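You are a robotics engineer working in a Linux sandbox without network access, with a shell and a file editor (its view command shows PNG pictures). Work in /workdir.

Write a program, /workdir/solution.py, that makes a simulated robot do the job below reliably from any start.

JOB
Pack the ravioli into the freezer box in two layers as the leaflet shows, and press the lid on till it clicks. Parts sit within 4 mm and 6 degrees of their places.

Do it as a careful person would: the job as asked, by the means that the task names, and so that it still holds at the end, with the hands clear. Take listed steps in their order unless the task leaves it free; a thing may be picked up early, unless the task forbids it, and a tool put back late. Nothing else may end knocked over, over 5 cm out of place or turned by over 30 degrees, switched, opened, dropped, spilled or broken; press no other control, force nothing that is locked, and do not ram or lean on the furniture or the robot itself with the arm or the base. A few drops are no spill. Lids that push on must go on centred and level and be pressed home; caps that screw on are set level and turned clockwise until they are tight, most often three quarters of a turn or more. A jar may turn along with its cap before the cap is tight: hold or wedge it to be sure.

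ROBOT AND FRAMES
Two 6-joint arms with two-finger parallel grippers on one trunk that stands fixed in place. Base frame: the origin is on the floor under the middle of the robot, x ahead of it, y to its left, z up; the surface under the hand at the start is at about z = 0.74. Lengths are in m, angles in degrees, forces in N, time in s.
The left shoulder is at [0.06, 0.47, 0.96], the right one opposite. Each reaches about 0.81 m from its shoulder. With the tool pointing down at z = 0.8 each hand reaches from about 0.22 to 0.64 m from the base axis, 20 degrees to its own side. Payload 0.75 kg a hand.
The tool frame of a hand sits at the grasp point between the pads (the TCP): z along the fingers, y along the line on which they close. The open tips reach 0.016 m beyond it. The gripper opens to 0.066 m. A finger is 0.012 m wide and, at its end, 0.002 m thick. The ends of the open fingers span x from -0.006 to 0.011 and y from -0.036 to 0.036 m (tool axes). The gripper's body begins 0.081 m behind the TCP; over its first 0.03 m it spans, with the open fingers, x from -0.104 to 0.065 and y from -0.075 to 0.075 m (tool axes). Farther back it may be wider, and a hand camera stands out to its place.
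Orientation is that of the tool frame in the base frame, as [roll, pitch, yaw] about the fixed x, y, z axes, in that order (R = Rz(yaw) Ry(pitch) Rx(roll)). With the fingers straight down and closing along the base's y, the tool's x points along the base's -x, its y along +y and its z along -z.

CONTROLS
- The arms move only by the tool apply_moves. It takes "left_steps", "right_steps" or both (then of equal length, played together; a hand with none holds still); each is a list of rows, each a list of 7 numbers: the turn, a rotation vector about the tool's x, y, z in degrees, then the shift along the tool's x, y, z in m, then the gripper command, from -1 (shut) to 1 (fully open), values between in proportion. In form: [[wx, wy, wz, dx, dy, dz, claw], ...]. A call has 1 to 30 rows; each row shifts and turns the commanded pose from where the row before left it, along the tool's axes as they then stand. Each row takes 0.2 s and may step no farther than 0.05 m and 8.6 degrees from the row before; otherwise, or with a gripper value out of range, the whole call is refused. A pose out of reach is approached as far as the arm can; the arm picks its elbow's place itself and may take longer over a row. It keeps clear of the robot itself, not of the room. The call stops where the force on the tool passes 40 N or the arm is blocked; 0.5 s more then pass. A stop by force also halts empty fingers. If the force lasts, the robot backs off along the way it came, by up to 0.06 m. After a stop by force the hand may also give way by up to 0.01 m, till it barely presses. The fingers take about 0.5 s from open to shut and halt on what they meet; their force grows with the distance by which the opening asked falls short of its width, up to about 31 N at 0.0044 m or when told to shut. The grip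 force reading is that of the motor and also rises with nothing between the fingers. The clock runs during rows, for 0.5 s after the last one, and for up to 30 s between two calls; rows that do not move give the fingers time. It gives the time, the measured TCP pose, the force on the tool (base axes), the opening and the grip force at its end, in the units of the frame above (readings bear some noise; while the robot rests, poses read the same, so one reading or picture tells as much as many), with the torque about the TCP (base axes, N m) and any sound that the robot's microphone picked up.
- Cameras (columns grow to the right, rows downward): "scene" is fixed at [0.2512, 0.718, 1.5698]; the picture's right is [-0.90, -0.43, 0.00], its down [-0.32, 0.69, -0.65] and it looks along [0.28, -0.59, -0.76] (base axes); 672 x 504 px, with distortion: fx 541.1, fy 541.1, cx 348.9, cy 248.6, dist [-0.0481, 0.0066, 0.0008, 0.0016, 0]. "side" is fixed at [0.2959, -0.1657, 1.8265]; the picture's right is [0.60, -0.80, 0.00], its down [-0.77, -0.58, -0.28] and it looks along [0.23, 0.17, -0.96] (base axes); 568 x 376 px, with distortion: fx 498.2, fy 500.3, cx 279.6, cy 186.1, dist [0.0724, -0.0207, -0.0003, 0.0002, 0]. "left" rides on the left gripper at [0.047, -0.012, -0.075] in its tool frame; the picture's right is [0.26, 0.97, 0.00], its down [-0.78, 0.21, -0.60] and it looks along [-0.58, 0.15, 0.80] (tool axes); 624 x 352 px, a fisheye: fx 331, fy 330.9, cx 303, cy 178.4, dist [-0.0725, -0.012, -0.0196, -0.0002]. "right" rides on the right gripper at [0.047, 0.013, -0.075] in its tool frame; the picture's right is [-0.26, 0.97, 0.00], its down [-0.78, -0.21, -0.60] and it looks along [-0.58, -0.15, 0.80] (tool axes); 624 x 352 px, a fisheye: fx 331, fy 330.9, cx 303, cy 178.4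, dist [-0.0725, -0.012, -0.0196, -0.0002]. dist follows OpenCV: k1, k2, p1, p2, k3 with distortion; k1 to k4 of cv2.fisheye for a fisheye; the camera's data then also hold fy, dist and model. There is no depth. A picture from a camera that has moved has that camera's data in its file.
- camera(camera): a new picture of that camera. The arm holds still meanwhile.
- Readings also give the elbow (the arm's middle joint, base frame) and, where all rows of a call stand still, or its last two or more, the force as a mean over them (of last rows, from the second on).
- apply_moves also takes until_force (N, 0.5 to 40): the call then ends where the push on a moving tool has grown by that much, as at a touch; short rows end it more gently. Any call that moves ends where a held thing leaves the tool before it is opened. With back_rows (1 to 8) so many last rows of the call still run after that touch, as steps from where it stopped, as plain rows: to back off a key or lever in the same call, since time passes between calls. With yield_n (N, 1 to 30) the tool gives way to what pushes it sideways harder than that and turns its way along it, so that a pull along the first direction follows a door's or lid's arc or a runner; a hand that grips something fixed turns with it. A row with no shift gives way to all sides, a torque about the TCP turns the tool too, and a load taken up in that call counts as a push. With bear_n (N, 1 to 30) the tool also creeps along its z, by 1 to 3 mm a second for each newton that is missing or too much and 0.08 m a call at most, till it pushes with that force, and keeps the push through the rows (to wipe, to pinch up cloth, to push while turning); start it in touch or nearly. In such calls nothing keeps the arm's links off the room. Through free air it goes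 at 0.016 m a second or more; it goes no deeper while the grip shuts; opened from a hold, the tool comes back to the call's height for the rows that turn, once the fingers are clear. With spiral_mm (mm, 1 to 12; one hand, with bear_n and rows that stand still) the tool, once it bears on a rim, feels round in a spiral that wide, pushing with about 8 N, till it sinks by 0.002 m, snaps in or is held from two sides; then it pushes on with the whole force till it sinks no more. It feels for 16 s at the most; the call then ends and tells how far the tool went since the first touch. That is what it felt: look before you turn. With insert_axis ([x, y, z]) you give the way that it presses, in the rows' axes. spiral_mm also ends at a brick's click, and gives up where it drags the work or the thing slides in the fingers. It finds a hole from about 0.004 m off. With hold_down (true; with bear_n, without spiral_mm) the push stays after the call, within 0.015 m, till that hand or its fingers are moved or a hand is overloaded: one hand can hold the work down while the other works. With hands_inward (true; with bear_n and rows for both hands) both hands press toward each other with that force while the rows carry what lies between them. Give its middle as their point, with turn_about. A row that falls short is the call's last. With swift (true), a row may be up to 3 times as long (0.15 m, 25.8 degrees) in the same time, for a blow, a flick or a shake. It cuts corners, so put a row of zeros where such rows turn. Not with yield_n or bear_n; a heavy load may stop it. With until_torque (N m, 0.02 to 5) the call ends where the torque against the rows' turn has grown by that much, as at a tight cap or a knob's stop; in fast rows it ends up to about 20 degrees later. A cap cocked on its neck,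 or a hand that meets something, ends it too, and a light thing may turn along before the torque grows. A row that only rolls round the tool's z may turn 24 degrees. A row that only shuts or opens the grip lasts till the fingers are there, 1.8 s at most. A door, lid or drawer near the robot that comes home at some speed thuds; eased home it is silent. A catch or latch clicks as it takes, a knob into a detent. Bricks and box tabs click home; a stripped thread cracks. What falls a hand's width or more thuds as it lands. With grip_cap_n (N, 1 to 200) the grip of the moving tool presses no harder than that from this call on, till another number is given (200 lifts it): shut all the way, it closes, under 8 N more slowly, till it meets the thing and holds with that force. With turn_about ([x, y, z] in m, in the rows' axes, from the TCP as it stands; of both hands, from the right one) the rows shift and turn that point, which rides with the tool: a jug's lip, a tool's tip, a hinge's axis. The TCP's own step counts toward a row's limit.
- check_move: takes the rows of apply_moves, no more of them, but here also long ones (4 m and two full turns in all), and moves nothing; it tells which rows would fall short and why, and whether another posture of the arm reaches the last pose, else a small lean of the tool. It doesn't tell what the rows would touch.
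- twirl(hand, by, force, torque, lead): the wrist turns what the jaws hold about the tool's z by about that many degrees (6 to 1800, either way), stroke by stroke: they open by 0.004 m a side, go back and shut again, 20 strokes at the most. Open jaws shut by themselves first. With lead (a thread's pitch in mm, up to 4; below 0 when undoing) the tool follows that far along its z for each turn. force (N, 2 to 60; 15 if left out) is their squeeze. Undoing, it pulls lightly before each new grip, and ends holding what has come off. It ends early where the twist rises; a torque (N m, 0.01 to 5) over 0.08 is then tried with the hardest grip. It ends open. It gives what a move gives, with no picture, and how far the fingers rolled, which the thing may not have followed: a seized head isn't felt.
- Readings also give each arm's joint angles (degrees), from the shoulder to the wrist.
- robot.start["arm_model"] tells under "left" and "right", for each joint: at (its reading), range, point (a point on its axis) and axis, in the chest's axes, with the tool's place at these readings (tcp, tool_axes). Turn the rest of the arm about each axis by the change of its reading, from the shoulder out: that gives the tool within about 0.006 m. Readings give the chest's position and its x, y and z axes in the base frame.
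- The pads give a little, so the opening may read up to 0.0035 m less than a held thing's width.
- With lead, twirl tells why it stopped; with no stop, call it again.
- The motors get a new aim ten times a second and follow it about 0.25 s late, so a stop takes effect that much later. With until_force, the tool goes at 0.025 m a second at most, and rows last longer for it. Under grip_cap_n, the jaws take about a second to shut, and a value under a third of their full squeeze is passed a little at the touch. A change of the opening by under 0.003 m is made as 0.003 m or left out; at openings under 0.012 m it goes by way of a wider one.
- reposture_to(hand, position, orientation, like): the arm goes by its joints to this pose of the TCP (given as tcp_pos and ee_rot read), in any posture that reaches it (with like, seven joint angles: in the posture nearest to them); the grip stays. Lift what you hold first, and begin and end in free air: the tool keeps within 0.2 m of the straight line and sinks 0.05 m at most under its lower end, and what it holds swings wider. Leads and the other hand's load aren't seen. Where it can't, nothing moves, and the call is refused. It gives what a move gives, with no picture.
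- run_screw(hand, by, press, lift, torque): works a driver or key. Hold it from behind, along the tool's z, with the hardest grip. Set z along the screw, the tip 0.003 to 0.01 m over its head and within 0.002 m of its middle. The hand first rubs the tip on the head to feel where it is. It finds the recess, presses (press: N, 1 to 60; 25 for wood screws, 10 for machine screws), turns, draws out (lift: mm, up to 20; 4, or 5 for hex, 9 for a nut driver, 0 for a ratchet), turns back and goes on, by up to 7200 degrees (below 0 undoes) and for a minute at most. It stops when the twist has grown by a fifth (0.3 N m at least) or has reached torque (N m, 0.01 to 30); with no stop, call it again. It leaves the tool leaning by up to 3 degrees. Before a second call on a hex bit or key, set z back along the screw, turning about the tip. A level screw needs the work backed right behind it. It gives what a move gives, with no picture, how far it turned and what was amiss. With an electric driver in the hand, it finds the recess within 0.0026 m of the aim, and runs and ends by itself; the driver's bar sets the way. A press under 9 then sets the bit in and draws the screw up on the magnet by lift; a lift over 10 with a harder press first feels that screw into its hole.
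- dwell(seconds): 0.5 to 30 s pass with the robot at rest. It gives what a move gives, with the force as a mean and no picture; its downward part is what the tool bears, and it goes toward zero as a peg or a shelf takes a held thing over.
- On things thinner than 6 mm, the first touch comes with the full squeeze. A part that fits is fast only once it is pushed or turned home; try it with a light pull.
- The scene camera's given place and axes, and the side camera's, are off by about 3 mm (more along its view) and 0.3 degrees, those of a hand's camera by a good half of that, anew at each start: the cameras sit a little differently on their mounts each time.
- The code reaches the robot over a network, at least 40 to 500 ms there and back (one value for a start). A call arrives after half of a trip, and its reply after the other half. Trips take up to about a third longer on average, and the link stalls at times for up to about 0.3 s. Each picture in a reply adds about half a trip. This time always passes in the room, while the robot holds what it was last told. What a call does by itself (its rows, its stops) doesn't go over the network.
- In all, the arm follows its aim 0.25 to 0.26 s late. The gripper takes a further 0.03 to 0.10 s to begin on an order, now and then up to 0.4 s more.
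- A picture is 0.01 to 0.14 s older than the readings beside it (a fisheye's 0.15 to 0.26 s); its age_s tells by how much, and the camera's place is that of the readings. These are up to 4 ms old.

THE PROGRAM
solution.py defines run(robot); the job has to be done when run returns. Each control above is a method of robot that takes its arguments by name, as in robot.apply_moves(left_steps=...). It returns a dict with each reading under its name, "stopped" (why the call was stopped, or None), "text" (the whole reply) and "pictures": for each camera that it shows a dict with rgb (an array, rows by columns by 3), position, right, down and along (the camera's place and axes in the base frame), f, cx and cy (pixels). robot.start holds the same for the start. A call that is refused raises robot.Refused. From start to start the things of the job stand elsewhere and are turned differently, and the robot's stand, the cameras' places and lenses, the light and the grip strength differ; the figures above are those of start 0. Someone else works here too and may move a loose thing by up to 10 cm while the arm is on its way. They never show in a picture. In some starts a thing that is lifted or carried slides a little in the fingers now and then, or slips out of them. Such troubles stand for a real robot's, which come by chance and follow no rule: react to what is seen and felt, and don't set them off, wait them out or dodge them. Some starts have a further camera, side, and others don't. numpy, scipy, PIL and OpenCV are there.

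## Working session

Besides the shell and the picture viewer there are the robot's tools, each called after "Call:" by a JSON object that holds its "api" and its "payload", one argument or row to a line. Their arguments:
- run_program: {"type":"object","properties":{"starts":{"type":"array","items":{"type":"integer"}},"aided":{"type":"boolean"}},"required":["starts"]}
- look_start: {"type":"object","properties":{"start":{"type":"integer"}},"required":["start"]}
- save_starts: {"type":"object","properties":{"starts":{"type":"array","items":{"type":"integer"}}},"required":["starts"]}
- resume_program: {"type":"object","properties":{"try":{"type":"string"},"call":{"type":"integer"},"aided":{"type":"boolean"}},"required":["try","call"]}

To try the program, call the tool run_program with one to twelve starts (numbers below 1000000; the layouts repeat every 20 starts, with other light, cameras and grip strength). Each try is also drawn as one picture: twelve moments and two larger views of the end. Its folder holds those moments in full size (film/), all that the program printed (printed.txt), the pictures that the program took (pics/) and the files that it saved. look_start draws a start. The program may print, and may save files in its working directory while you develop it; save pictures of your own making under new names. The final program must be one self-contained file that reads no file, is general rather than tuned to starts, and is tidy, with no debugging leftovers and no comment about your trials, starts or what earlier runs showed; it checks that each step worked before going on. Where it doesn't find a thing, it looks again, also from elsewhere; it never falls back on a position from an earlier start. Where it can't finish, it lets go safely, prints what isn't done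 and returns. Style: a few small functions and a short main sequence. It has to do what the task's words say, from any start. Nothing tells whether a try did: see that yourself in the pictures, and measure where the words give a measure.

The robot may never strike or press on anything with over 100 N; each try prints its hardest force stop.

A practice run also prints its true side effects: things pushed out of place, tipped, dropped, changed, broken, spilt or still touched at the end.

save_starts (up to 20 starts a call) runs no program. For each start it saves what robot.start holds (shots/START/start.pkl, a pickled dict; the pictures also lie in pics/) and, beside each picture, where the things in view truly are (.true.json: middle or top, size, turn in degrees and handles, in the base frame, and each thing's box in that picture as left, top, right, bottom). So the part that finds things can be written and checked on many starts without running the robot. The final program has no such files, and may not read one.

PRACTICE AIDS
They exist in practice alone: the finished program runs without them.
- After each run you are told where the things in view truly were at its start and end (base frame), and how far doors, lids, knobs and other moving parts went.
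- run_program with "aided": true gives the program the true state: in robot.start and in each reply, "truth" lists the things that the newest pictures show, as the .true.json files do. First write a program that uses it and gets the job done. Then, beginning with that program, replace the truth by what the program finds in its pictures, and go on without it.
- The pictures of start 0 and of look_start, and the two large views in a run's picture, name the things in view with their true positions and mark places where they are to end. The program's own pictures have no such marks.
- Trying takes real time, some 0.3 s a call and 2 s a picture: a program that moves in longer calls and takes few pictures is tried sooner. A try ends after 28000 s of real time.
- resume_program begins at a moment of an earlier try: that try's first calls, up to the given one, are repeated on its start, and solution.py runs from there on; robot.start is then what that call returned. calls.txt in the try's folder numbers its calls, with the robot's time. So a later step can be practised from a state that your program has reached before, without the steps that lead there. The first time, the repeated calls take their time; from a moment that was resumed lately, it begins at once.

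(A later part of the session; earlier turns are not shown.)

```bash
cd /workdir && cat src/a_geo.py src/b_vis.py
```

```text
import time
from collections import namedtuple
from itertools import islice, product

import cv2
import numpy as np
from numpy.linalg import inv, norm
from scipy.linalg import block_diag
from scipy.spatial.transform import Rotation

UP = np.array([0.0, 0.0, 1.0])


# ---------------------------------------------------------------- geometry

def turn(vector):
    """Rotation matrix of a rotation vector (radians)."""
    return cv2.Rodrigues(np.asarray(vector, float))[0]


def rotvec(R):
    return Rotation.from_matrix(R).as_rotvec()


def frame(place=(0, 0, 0), yaw=0.0, R=None):
    T = np.eye(4)
    T[:3, :3] = turn(UP * np.radians(yaw)) if R is None else R
    T[:3, 3] = place
    return T


def apply(T, points):
    return np.asarray(points) @ T[:3, :3].T + T[:3, 3]


def wrap(angle, period=360):
    return (angle + period / 2) % period - period / 2


def bearing(vector):
    return np.degrees(np.arctan2(vector[1], vector[0]))


def yaw_of(T):
    return bearing(T[:3, 0])


def raised(T, height):
    return frame(UP * height) @ T


def upright(T):
    return frame(T[:3, 3], yaw_of(T))


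def nudged(T, change):
    """A pose after a small change: three numbers of shift, then three of turn about its own origin."""
    return frame(T[:3, 3] + change[:3], R=turn(change[3:]) @ T[:3, :3])


def lever(offset):
    """Carries a small change over to a point at this offset."""
    return np.block([[np.eye(3), np.cross(offset, np.eye(3))], [np.zeros((3, 3)), np.eye(3)]])


def doubt(shift, turning):
    """Covariance of a small change, from its spreads along the axes (mm) and about them (degrees)."""
    return np.diag(np.r_[np.ones(3) * shift / 1000, np.ones(3) * np.radians(turning)] ** 2)


def hand_at(tip, heading, lean=0.0):
    """Pose of the fingertips pointing down; the camera looks towards the heading, as do leaning fingers."""
    R = turn(UP * np.radians(heading)) @ turn([0, -np.radians(lean), 0]) @ np.diag([-1.0, 1.0, -1.0])
    return frame(tip, R=R)


def heading_of(T):
    return bearing(T[:3, 1]) - 90


# ---------------------------------------------------------------- shapes of the things (mm)

TABLE_Z, BOARD_Z = 0.740, 0.752


def slab(length, width, levels, radius=0.0, at=(0, 0)):
    """Corners of a block with rounded upright edges; levels lists (height, inset)."""
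    angle = np.radians(np.add.outer([0, 90, 180, 270], [0, 30, 60, 90]).ravel())
    signs = np.repeat([[1, 1], [-1, 1], [-1, -1], [1, -1]], 4, axis=0)
    rings = []
    for z, inset in levels:
        r = max(radius - inset, 0)
        ring = signs * (np.array([length, width]) / 2 - inset - r) + r * np.c_[np.cos(angle), np.sin(angle)]
        rings.append(np.c_[ring + at, np.full(16, z)])
    return np.unique(np.vstack(rings).round(6), axis=0) / 1000


def turned(*profile):
    """Points of a round body; the profile lists (radius, height)."""
    angle = np.linspace(0, 2 * np.pi, 32, endpoint=False)
    return np.vstack([np.c_[r * np.cos(angle), r * np.sin(angle), np.full(32, z)] for r, z in profile]) / 1000


class Shape:
    """A thing as convex parts of one colour. Its frame is at the middle of its foot, x along its length."""

    def __init__(self, name, colour, *parts, mouth=None):
        self.name, self.colour, self.parts, self.mouth = name, colour, parts, mouth
        self.size = np.ptp(np.vstack(parts), axis=0)
        self.round, self.broad = self.size[0] < 0.05, self.size[1] > 0.1


BOARD = Shape("board", "wood", slab(320, 880, [(-12, 0), (0, 0)], 10))
BOX = Shape("box", "white", slab(192, 132, [(0, 0), (54, 0)], 6), mouth=slab(187, 127, [(54, 0)], 3.5))
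SHELF = Shape("shelf", "white", slab(183, 123, [(0, 0), (12, 0)], 3), slab(60, 4, [(0, 0), (26, 0)]))
LID = Shape("lid", "blue", slab(199, 139, [(0, 0), (7, 0), (9, 1), (10, 3)], 7), slab(70, 14, [(10, 0), (25, 0)], 2))
LONG = Shape("long divider", "blue", slab(184, 3, [(0, 0), (22, 0)]))
SHORT = Shape("short divider", "blue", slab(124, 3, [(0, 0), (22, 0)]))
RAVIOLI = {colour: Shape(colour + " raviolo", colour, turned((22.3, 0), (22.3, 2)),
                         turned((16.7, 2), (16.7, 9), (15.6, 12), (13, 14.8), (8, 16.6), (1, 17)))
           for colour in ("orange", "pink", "green")}


def silhouette(points, eye):
    """Corners of a convex part's outline as seen from the eye, and the outward normals of its sides."""
    rays = (points - eye) / norm(points - eye, axis=1, keepdims=True)
    ahead = rays.mean(0) / norm(rays.mean(0))
    flat = rays @ np.linalg.svd(ahead[None])[2][1:].T / np.maximum(rays @ ahead, 0.02)[:, None]
    corners = points[cv2.convexHull(flat.astype(np.float32), returnPoints=False)[:, 0]]
    normals = np.cross(corners - eye, np.roll(corners, -1, 0) - eye)
    normals /= norm(normals, axis=1, keepdims=True) + 1e-15
    return corners, normals * -np.sign((normals @ ahead).sum())


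def outline(parts, pose, eye, spacing):
    """Evenly spaced points on a thing's outline, with their outward normals."""
    hulls, found = [silhouette(apply(pose, part), eye) for part in parts], []
    for corners, normals in hulls:
        sides = np.roll(corners, -1, 0) - corners
        run = np.r_[0, np.cumsum(norm(sides, axis=1) + 1e-12)]
        along = np.arange(spacing / 2, run[-1], spacing)
        k = np.searchsorted(run, along) - 1
        points = corners[k] + sides[k] * ((along - run[k]) / np.diff(run)[k])[:, None]
        free = np.ones(len(points), bool)
        for other, planes in hulls:
            free &= other is corners or ((points - eye) @ planes.T).max(1) > 0.0008
        found.append(np.c_[points, normals[k]][free])
    return np.hsplit(np.vstack(found), 2)


# ---------------------------------------------------------------- seeing

CUES = {  # weights of log red, green and blue, and the range that tells the colour from its surroundings
    "wood": ((1, 0, -1), -0.03, 0.4), "white": ((-1.8, 0, 1.8), -0.6, 0.3), "light": ((0.2, 0.3, 0.3), -0.8, 1),
    "blue": ((-0.6, 0, 0.6), 0.03, 1), "cool": ((-0.8, 0, 0.8), -1, 1), "orange": ((0.8, 0, -0.8), 0.38, 1),
    "pink": ((0.6, -0.95, 0.35), 0.05, 1), "green": ((-0.7, 1.3, -0.6), 0.1, 1)}


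def camera_pose(picture):
    return frame(picture["position"], R=turn(rotvec(np.array([picture[k] for k in ("right", "down", "along")]).T)))


class View:
    """A picture and the pose that it was taken from. The robot's own dark parts count as unseen."""

    def __init__(self, picture, pose=None):
        self.picture, self.pose = picture, camera_pose(picture) if pose is None else pose
        self.rgb = cv2.GaussianBlur(picture["rgb"].astype(np.float32), (0, 0), 0.8)
        self.log = np.log(self.rgb + 12)
        bright = self.rgb.max(2)
        white = np.median(self.log[self.rgb.min(2) >= np.percentile(self.rgb.min(2), 90)], axis=0)
        self.log -= white
        dark = (bright < 0.36 * np.percentile(bright, 90)) & (np.ptp(self.log, axis=2) < 0.4)
        dark = cv2.morphologyEx(dark.astype(np.uint8), cv2.MORPH_OPEN, np.ones((7, 7), np.uint8))
        self.unseen = cv2.dilate(dark, np.ones((7, 7), np.uint8)) > 0
        self.cues = {}

    @property
    def eye(self):
        return self.pose[:3, 3]

    def project(self, points):
        x, y, z = np.moveaxis((points - self.eye) @ self.pose[:3, :3], -1, 0)
        pic, r = self.picture, np.hypot(x, y) + 1e-12
        angle, d = np.arctan2(r, z), pic["dist"]
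        if pic["model"] == "fisheye":
            k = angle * np.polyval([*d[::-1], 1], np.minimum(angle, 1.15) ** 2) / r
        else:
            plain = np.tan(np.minimum(angle, 1.0))
            k = plain * np.polyval([d[1], d[0], 1], plain ** 2) / r
        return np.stack([x * k * pic["f"] + pic["cx"], y * k * pic["fy"] + pic["cy"]], -1)

    def hide(self, shape, pose):
        """Count what a thing at this pose covers as unseen."""
        cover = np.zeros(self.unseen.shape, np.uint8)
        for part in shape.parts:
            rim = outline([part], pose, self.eye, 0.002)[0]
            cv2.fillPoly(cover, [self.project(rim).round().astype(np.int32)], 1)
        self.unseen, self.cues = self.unseen | (cv2.dilate(cover, np.ones((13, 13), np.uint8)) > 0), {}

    def sample(self, colour, pixels):
        """How much of a colour there is at these pixels; nan where they are unseen."""
        if colour not in self.cues:
            weights, low, high = CUES[colour]
            cue = np.clip((np.exp(self.log) if colour == "cool" else self.log) @ weights, low, high)
            self.cues[colour] = np.where(self.unseen, np.nan, cue).astype(np.float32)
        return cv2.remap(self.cues[colour], pixels.astype(np.float32), None, cv2.INTER_LINEAR, borderValue=np.nan)


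def candidates(view, shape, around, span, turns=range(-90, 90, 6), cell=0.004):
    """Level poses within the span (x, y) of a pose, best first, where the outline has colour contrast."""
    half, rim = np.ceil(np.array(span) / cell).astype(int), int(norm(shape.size) / 2 / cell) + 4
    grid = np.stack(np.meshgrid(*[np.arange(-n - rim, n + rim + 1, 0.5) * cell for n in half], [0], indexing="ij"), -1)
    layers, scores, turns = {}, [], [0] if shape.round else turns

    def window(height, offset):
        if height not in layers:
            layers[height] = cv2.pyrDown(view.sample(shape.colour, view.project(apply(around, grid[:, :, 0] + UP * height))))
        i, j = np.round(offset[:2] / cell).astype(int) + rim
        return layers[height][i:i + 2 * half[0] + 1, j:j + 2 * half[1] + 1]

    for yaw in turns:
        points, normals = outline(shape.parts, frame(yaw=yaw), apply(inv(around), view.eye), norm(shape.size) / 24)
        steps = normals * 1.2 * cell / norm(normals[:, :2], axis=1, keepdims=True)
        contrast = np.array([window(z, p - step) - window(z, p + step)
                             for p, step, z in zip(points, steps, np.round(points[:, 2] / 0.006) * 0.006)])
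        seen = np.isfinite(contrast).sum(0)
        scores.append(np.nansum(np.clip(contrast, -0.1, 0.15), 0) / (0.15 * (seen + 0.3 * len(points))))
    scores = np.array(scores)
    while scores.max() > 0.15:
        k, i, j = np.unravel_index(scores.argmax(), scores.shape)
        yield around @ frame([*(([i, j] - half) * cell), 0], turns[k])
        scores[max(k - 3, 0):k + 4, max(i - 6, 0):i + 7, max(j - 6, 0):j + 7] = 0


def edges(view, shape, pose, reach):
    """Outline points, their normals in the picture, and the edge strength at offsets along these normals."""
    points, normals = outline(shape.parts, pose, view.eye, min(0.004, norm(shape.size) / 40))
    outer = len(points)
    if shape.mouth is not None:
        inner, outward = outline([shape.mouth], pose, view.eye, 0.004)
        points, normals = np.r_[points, inner], np.r_[normals, -outward]
    pixels = view.project(points)
    tangents = view.project(points + 1e-4 * np.cross(normals, points - view.eye)) - pixels
    across = tangents[:, ::-1] * (1, -1) / norm(tangents, axis=1, keepdims=True)
    across *= np.sign(((view.project(points + 1e-4 * normals) - pixels) * across).sum(1))[:, None]
    offsets = np.arange(-reach - 1, reach + 1.1, 0.5)
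    lines = pixels[:, None] + offsets[:, None] * across[:, None]

    def fall(cue):
        values = view.sample(cue, lines)
        return values[:, :-4] - values[:, 4:]

    drop = fall(shape.colour)
    if shape.colour == "white":  # a white rim also shows by being lighter than what lies beside it
        lighter = np.maximum(2 * fall("light"), 0) * (apply(inv(pose), points)[:, 2:] > 0.011)
        drop = np.r_[(drop + lighter)[:outer], 1.5 * lighter[outer:]]
    if shape.colour == "blue":  # blur shifts a dark edge on the log scale, but not on the plain one
        drop = np.where(cv2.dilate(np.nan_to_num(drop), np.ones((1, 13))) > 0.04, fall("cool"), drop)
    strength = np.maximum(cv2.blur(np.nan_to_num(drop), (1, 3)) - 0.035, 0) ** 2
    strength /= strength.max(1, keepdims=True) + 0.004
    return points, across, strength, np.isfinite(drop[:, 2 * reach])


Fit = namedtuple("Fit", "pose share change doubt")


def fit(view, shape, guess, prior):
    """Draw the outline onto the picture's edges, as far as the guess's covariance (prior) allows.

    Gives the pose, the share of the outline that agrees, the change from the guess and its covariance.
    """
    change, firmness = np.zeros(6), inv(prior)
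    for width in (12, 8, 5, 3, 2, 1.5):
        pose, reach = nudged(guess, change), int(2 * width + 1)
        points, across, strength, seen = edges(view, shape, pose, reach)
        offsets = np.arange(-reach, reach + 0.1, 0.5)
        moved = [view.project(apply(nudged(pose, nudge) @ inv(pose), points)) for nudge in np.eye(6) * 1e-5]
        slopes = ((np.array(moved) - view.project(points)) * across).sum(2).T / 1e-5
        step = np.zeros(6)
        for _ in range(4):
            pull = strength * np.exp(-0.5 * ((offsets - (slopes @ step)[:, None]) / width) ** 2)
            gaps, best = pull @ offsets / (pull.sum(1) + 1e-9), pull.max(1)
            weights = best / (best + 0.15) * 25 / ((seen.sum() + 20) * (0.5 + width ** 2))
            left = inv(slopes.T * weights @ slopes + firmness)
            step = left @ (slopes.T * weights @ gaps - firmness @ change)
        change = change + step
    agree = seen & (best > 0.3) & (abs(gaps - slopes @ step) < 1.2)
    return Fit(nudged(guess, change), agree.sum() / (0.75 * seen.sum() + 0.25 * len(seen)), change, left)
```

```bash
cd /workdir && cat src/c_arm.py src/d_skill.py
```

```text
# ---------------------------------------------------------------- arms

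TIP = frame((0.0035, 0, 0.016))     # middle of the fingertips in the tool frame
WRIST = (-0.0035, 0, -0.216)        # the wrist, seen from the fingertips
REACH = 0.597                       # from shoulder to wrist
OPEN = 0.066
CLEAR_Z = 0.855                     # fingertips this high pass over everything on the board
JOINTS = [0, 1, 3, 4, 5, 6]         # those of the seven readings that move
PLAY = np.radians([0.18, 1.6, 1.0, 0.42, 0.55, 0.3])  # dead band of each joint, from its friction
ERRORS = block_diag(np.diag(np.radians([0.8, 0.6, 0.6, 1.8, 1.8, 2.2]) ** 2), doubt(1.2, 0.3))


class Arm:
    """One arm. Its poses are those of the fingertips.

    The offsets of its six joints and of its tool are learnt from every view, by a Kalman filter whose
    covariance also covers the poses of the box and of the part at hand.
    """

    def __init__(self, robot, side, board):
        self.robot, self.side, self.board = robot, side, board
        model, chest = robot.start["arm_model"][side], np.array(robot.start["chest position"])
        self.zero = np.radians(model["at"])[JOINTS]
        self.points = np.array(model["point"])[JOINTS] + chest
        self.axes = [axis / norm(axis) for axis in np.array(model["axis"])[JOINTS]]
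        self.tool = frame(model["tcp"] + chest, R=turn(rotvec(np.array(model["tool_axes"]).T)))
        self.shoulder = self.points[1]
        self.errors, self.covariance = np.zeros(12), block_diag(ERRORS, np.zeros((12, 12)))
        self.slack, self.claw = np.zeros(6), 1.0
        self.load = self.held = None  # the thing in the fingers, and its pose seen from them
        self.take(robot.start)
        self.mount, self.mount_errors = inv(self.forward(self.joints)[0]) @ camera_pose(robot.start["pictures"][side]), []

    def take(self, reply):
        self.reply = reply
        R = Rotation.from_euler("xyz", reply[self.side + "_ee_rot"], degrees=True).as_matrix()
        self.width = reply[self.side + "_width"]
        self.joints = self.solve(frame(reply[self.side + "_tcp_pos"], R=R), np.radians(reply[self.side + "_joint angles"])[JOINTS])

    @property
    def fingers(self):
        return nudged(np.eye(4), self.errors[6:]) @ TIP

    @property
    def pose(self):
        return self.forward(self.joints + self.errors[:6])[0] @ self.fingers

    def slopes(self, point):
        """How a point that rides with the hand changes with each of the arm's offsets."""
        T, jacobian = self.forward(self.joints + self.errors[:6])
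        return lever(point - T[:3, 3]) @ np.c_[jacobian, block_diag(T[:3, :3], T[:3, :3])]

    def forward(self, joints):
        T, lines = np.eye(4), []
        for axis, point, angle in zip(self.axes, self.points, joints - self.zero):
            lines.append((T[:3, :3] @ axis, apply(T, point)))
            R = turn(axis * angle)
            T = T @ frame(point - R @ point, R=R)
        T = T @ self.tool
        axes, points = np.moveaxis(np.array(lines), 1, 0)
        return T, np.c_[np.cross(axes, T[:3, 3] - points), axes].T

    def solve(self, goal, joints):
        for _ in range(5):
            T, jacobian = self.forward(joints)
            error = np.r_[goal[:3, 3] - T[:3, 3], rotvec(goal[:3, :3] @ T[:3, :3].T)]
            joints = joints + np.linalg.solve(jacobian, error)
        return joints

    def stretch(self, pose):
        """The way from shoulder to wrist for this pose."""
        return apply(pose, WRIST) - self.shoulder

    def twist(self, pose):
        """The roll of the wrist for this pose, in degrees."""
        return wrap(heading_of(pose) - bearing(self.stretch(pose)))

    def strain(self, *poses):
        """0 where the poses are easy for the arm, over 1 where one of them is beyond it."""
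        return max(max((norm(self.stretch(pose)) - REACH + 0.05) / 0.045, (abs(self.twist(pose)) - 130) / 31, 0)
                   for pose in poses)

    def path(self, start, goal, speed):
        """An eased straight path, a pose a row, that turns the wrist the way round that it can go."""
        swing = self.twist(goal) - self.twist(start) + wrap(bearing(self.stretch(goal)) - bearing(self.stretch(start)))
        tilt = rotvec(start[:3, :3].T @ turn(UP * np.radians(-swing)) @ goal[:3, :3])
        way = goal[:3, 3] - start[:3, 3]
        rows = max(norm(way) / (0.2 * speed), (abs(swing) + np.degrees(norm(tilt))) / min(5.0, 50 * speed))
        count = np.arange(1, rows + (1.6 if rows > 1 else 1.01))
        steps = np.minimum(np.minimum(count, count[::-1]), 2.5)
        for t in np.cumsum(steps) / steps.sum():
            pose = frame(start[:3, 3] + t * way, R=turn(UP * np.radians(t * swing)) @ start[:3, :3] @ turn(t * tilt))
            stretch = self.stretch(pose)
            yield frame(stretch * min(0, REACH / norm(stretch) - 1)) @ pose

    def send(self, rows, **options):
        for k in range(0, len(rows), 30):
            steps = [[float(v) for v in (*row, self.claw)] for row in rows[k:k + 30]]
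            self.take(self.robot.apply_moves(**{self.side + "_steps": steps}, **options))
            if self.reply["stopped"]:
                break
        return self.reply["stopped"]

    def move(self, *goals, speed=0.13, gain=1.0, **options):
        """Go through the poses. A joint that reverses is given its dead band on top."""
        rows, start, joints = [], self.pose, self.joints
        aim = self.forward(joints + self.slack * PLAY / 2)[0]
        for goal in goals:
            for pose in self.path(start, goal, speed):
                change = gain * (self.solve(pose @ inv(self.fingers), joints + self.errors[:6]) - self.errors[:6] - joints)
                joints, self.slack = joints + change, np.clip(self.slack + 22 * change / PLAY, -1, 1)
                step = inv(aim) @ (aim := self.forward(joints + self.slack * PLAY / 2)[0])
                rows.append(np.r_[np.degrees(rotvec(step[:3, :3])), step[:3, 3]])
            start = goal
        return self.send(rows, **options)

    def travel(self, goal, **options):
        """Go to a pose, over the top of everything unless it is close by."""
        ends = [self.pose, goal]
        if norm((goal - self.pose)[:2, 3]) < 0.025 and abs(self.twist(goal) - self.twist(self.pose)) < 20:
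            ends = []
        return self.move(*[raised(T, CLEAR_Z - T[2, 3]) for T in ends if T[2, 3] < CLEAR_Z], goal, **options)

    def miss(self, goal):
        """How far the hand is from a pose: height counts less, and a degree as much as 1.5 mm."""
        pose = self.pose
        return max(norm((goal - pose)[:3, 3] * (1, 1, 0.6)), 0.085 * norm(rotvec(pose[:3, :3].T @ goal[:3, :3])))

    def ease(self, goal, within=0.0012, tries=5):
        """Go slowly to a pose, and correct what the soft joints have left."""
        self.move(goal, speed=0.04)
        for _ in range(tries):
            if self.miss(goal) < within or self.move(goal, gain=0.7):
                break

    def grip(self, opening, **options):
        self.claw = 2 * opening / OPEN - 1
        return self.send(np.zeros((2, 6)), **options)

    def view(self):
        time.sleep(0.3)  # a picture is older than its readings, so the arm must have been at rest
        picture = self.robot.camera(camera=self.side)["pictures"][self.side]
        self.joints = self.solve(camera_pose(picture) @ inv(self.mount), self.joints)
        self.covariance[:12, :12] += 0.0003 * ERRORS
        view = View(picture, self.mount)
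        if self.width > OPEN - 0.001:
            self.mount_errors += mount_error(view, self.width)
        error = np.median(self.mount_errors, axis=0) if self.mount_errors else np.zeros(3)
        view.pose = self.pose @ inv(TIP) @ frame(error) @ self.mount
        return view


def mount_error(view, width):
    """Where the camera truly sits, from the open fingertips in a view given in the tool frame; [] if unclear."""
    bright, rows, gaps = view.rgb.max(2), [], []
    for side in (-1, 1):
        corner = np.array([0.0085, side * width / 2, 0.016])
        pixel = view.project(corner)
        outward = view.project(corner + np.array([3, -side * 3, 10]) * 1e-4) - pixel
        patch = cv2.getRectSubPix(bright, (45, 45), tuple(pixel))
        dark, light = np.percentile(patch, [5, 50])
        spots = np.argwhere(patch < dark + 0.35 * (light - dark))[:, ::-1] - 22
        if light < 2 * dark or not len(spots):
            return []
        gaps.append(spots[np.argsort(spots @ outward)[-3:]].mean(0) + 0.7 * outward / norm(outward))
        rows.append((view.project(corner - np.eye(3) * 1e-4) - pixel).T / 1e-4)
    error, rest = np.linalg.lstsq(np.vstack(rows), np.hstack(gaps), rcond=None)[:2]
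    return [error] if rest[0] < 6 and norm(error) < 0.007 else []


# ---------------------------------------------------------------- finding, taking and setting down

class Trouble(Exception):
    """An attempt at a step has failed."""


class Thing:
    """A thing of the job, with the pose where an arm has seen it last."""

    def __init__(self, arm, shape, pose):
        self.arm, self.shape, self.slot = arm, shape, np.s_[12:18] if shape is BOX else np.s_[18:24]
        self.put(pose)

    def put(self, pose, floor=None):
        """Note that the thing is now about here, on the board or the table unless another floor is given."""
        self.floor = floor
        self.pose, self.arm.covariance = self.afresh(pose)

    def afresh(self, pose):
        """The resting pose and the filter's covariance if the thing has newly come about here."""
        depth = inset(self.arm, pose)
        flat = depth > (0.03 if self.shape.round else 0)
        covariance = self.arm.covariance.copy()
        covariance[self.slot] = covariance[:, self.slot] = 0
        tilt = 0.15 if flat else 12 if self.shape.round else 2
        covariance[self.slot, self.slot] = doubt((12, 12, 0.6 if flat else 6), (tilt, tilt, 5))
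        return frame((*pose[:2, 3], self.floor or (BOARD_Z if depth > 0 else TABLE_Z)), yaw_of(pose)), covariance

    def shaken(self):
        """The filter's covariance if the thing has been bumped."""
        covariance = self.arm.covariance.copy()
        covariance[self.slot, self.slot] += doubt((4, 4, 0), (0, 0, 2))
        return covariance

    def spot(self, view, span, turns, wanted=lambda pose: True):
        """Measure the thing where it was, or else within the span. Tells whether it is seen."""
        arm, tries = self.arm, []
        others = filter(wanted, candidates(view, self.shape, self.afresh(self.pose)[0], span, turns))
        for guess, covariance, handicap in ((self.pose, arm.covariance, 0), (self.pose, self.shaken(), 0.06),
                                            *((*self.afresh(other), 0.15) for other in islice(others, 8))):
            slopes = np.c_[-arm.slopes(guess[:3, 3]), np.eye(24)[self.slot, 12:]]
            prior = slopes @ covariance @ slopes.T + doubt(0.3, 0.2)
            found = fit(view, self.shape, guess, prior)
            if found.share > 0.28 + 2.2 * handicap and wanted(found.pose):
                gain = covariance @ slopes.T @ inv(prior)
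                tries.append((found.share - handicap, guess, gain @ found.change,
                              covariance - gain @ (prior - found.doubt) @ gain.T))
        if tries:
            _, guess, change, arm.covariance = max(tries, key=lambda entry: entry[0])
            self.pose, arm.errors = nudged(guess, change[self.slot]), arm.errors + change[:12]
        return bool(tries)


def gap(shape, pose, other):
    """How far the corners of a thing lie apart between two poses."""
    corners = np.zeros((1, 3)) if shape.round else shape.parts[0]
    return norm(apply(pose, corners) - apply(other, corners), axis=1).max()


def find_board(robot):
    for name in ("scene", "side", "left", "right"):
        if name in robot.start["pictures"]:
            view, tilt = View(robot.start["pictures"][name]), 3 if name in ("left", "right") else 0.3
            guesses = candidates(view, BOARD, frame((0.47, 0, BOARD_Z)), (0.2, 0.3), range(-21, 22, 3), 0.008)
            fits = [fit(view, BOARD, guess, doubt((20, 20, 4), (tilt, tilt, 3))) for guess in islice(guesses, 4)]
            if fits and (best := max(fits, key=lambda found: found.share)).share > 0.5:
                return frame((*best.pose[:2, 3], BOARD_Z), yaw_of(best.pose))
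    raise Trouble("the board was not found")


def inset(arm, pose):
    """How far a place lies inside the edge of the board."""
    return (BOARD.size / 2 - abs(apply(inv(arm.board), pose[:3, 3])))[:2].min()


def look(arm):
    """A view from the hand. What the hand holds is measured in it, and then left out."""
    view = arm.view()
    if arm.load:
        camera, view.pose, reach = view.pose, inv(arm.pose) @ view.pose, lever(arm.held[:3, 3])
        firm, slid = (fit(view, arm.load.shape, arm.held, reach @ spread @ reach.T)
                      for spread in (doubt((0.8, 0.3, 0.6), (0.2, 0.5, 0.2)), doubt((4, 0.5, 4), (0.5, 8, 0.5))))
        arm.held, view.pose = (slid if slid.share > max(firm.share + 0.08, 0.35) else firm).pose, camera
        view.hide(arm.load.shape, arm.pose @ arm.held)
    return view


def look_at(arm, thing):
    """Measure anew a thing that should still be where it was. Tells whether it is seen."""
    return thing.spot(look(arm), 0.55 * thing.shape.size[:2] + 0.01, range(-12, 13, 4))


def survey(arm, place, swing=0, distance=0.17):
    """Go where the hand's camera overlooks a place."""
    sight = hand_at((0, 0, 0), bearing(place[:3, 3] - arm.shoulder) + swing)
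    arm.travel(frame(place[:3, 3] - distance * sight[:3, :3] @ (-0.42, 0, 0.9)) @ sight)


def find(arm, thing, swing=0, span=0.15, wanted=lambda pose: True):
    """Search around where a thing was seen last, from several sides if need be."""
    for more, farther in ((0, 0), (50, 0.03), (-50, 0.03), (20, 0.1), (-20, 0.1)):
        survey(arm, thing.pose, swing + more, 0.11 + 0.4 * span + farther)
        if thing.spot(look(arm), (span + farther,) * 2, range(-90, 90, 6), wanted):
            return
    raise Trouble(f"the {thing.shape.name} was not found")


def approach(arm, thing, stance):
    """Bring the hand to a stance, given in the thing's frame, till it sees the thing where it expects it."""
    for _ in range(4):
        before = thing.pose
        if arm.strain(upright(before) @ stance) > 1.2:
            raise Trouble(f"the {thing.shape.name} is out of reach")
        arm.travel(upright(before) @ stance)
        if not look_at(arm, thing):
            break
        if gap(thing.shape, before, thing.pose) < 0.012:
            return
    raise Trouble(f"the {thing.shape.name} is not where it was")


def easiest(arm, options):
    """Of (cost, poses, choice) options, the choice that is cheap and whose poses the arm reaches well."""
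    def total(option):
        strain = arm.strain(*option[1])
        return option[0] + strain ** 2 + 100 * max(strain - 1, 0)
    return min(options, key=total)[2]


def rib_grasps(height, offsets=(0,), leans=range(-15, 26, 5)):
    """Costs and poses of the hand on an upright rib along the x of a thing."""
    return [(abs(lean) / 20, frame(yaw=end) @ hand_at((offset, 0, height), 0, lean))
            for offset, end, lean in product(offsets, (0, 180), leans)]


def pick(arm, thing, grasp, width, force=31):
    """Close in on a thing, looking twice on the way, and grip it where it is this wide."""
    for height in (0.055, 0.018):
        approach(arm, thing, raised(grasp, height))
    arm.ease(upright(thing.pose) @ grasp)
    arm.grip(0, grip_cap_n=force)
    if not 0.5 * width < arm.width < width + 0.003:
        raise Trouble(f"the {thing.shape.name} was not gripped")
    off = inv(arm.pose) @ thing.pose @ grasp  # the pads square the thing up, all but this much in their plane
    arm.load, arm.held = thing, frame(off[:3, 3] * (1, 0, 1), R=turn(rotvec(off[:3, :3]) * (0, 1, 0))) @ inv(grasp)


def let_go(arm, room=0.02, rise=0.06):
    """Open by this much, draw the fingers up, and open them fully."""
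    if arm.load:
        arm.load.put(arm.pose @ arm.held)
        arm.load = None
    arm.grip(min(arm.width + room, OPEN))
    arm.move(raised(arm.pose, rise), speed=0.06)
    arm.grip(OPEN)


def set_down(arm, pose, lift=None):
    """Carry the held thing to a free place, high up or lifted by this much."""
    goal = pose @ inv(arm.held)
    if lift is None:
        arm.travel(raised(goal, 0.02))
    else:
        arm.move(raised(arm.pose, lift), raised(goal, lift), speed=0.07)
    arm.move(goal, speed=0.04)
    let_go(arm)
```

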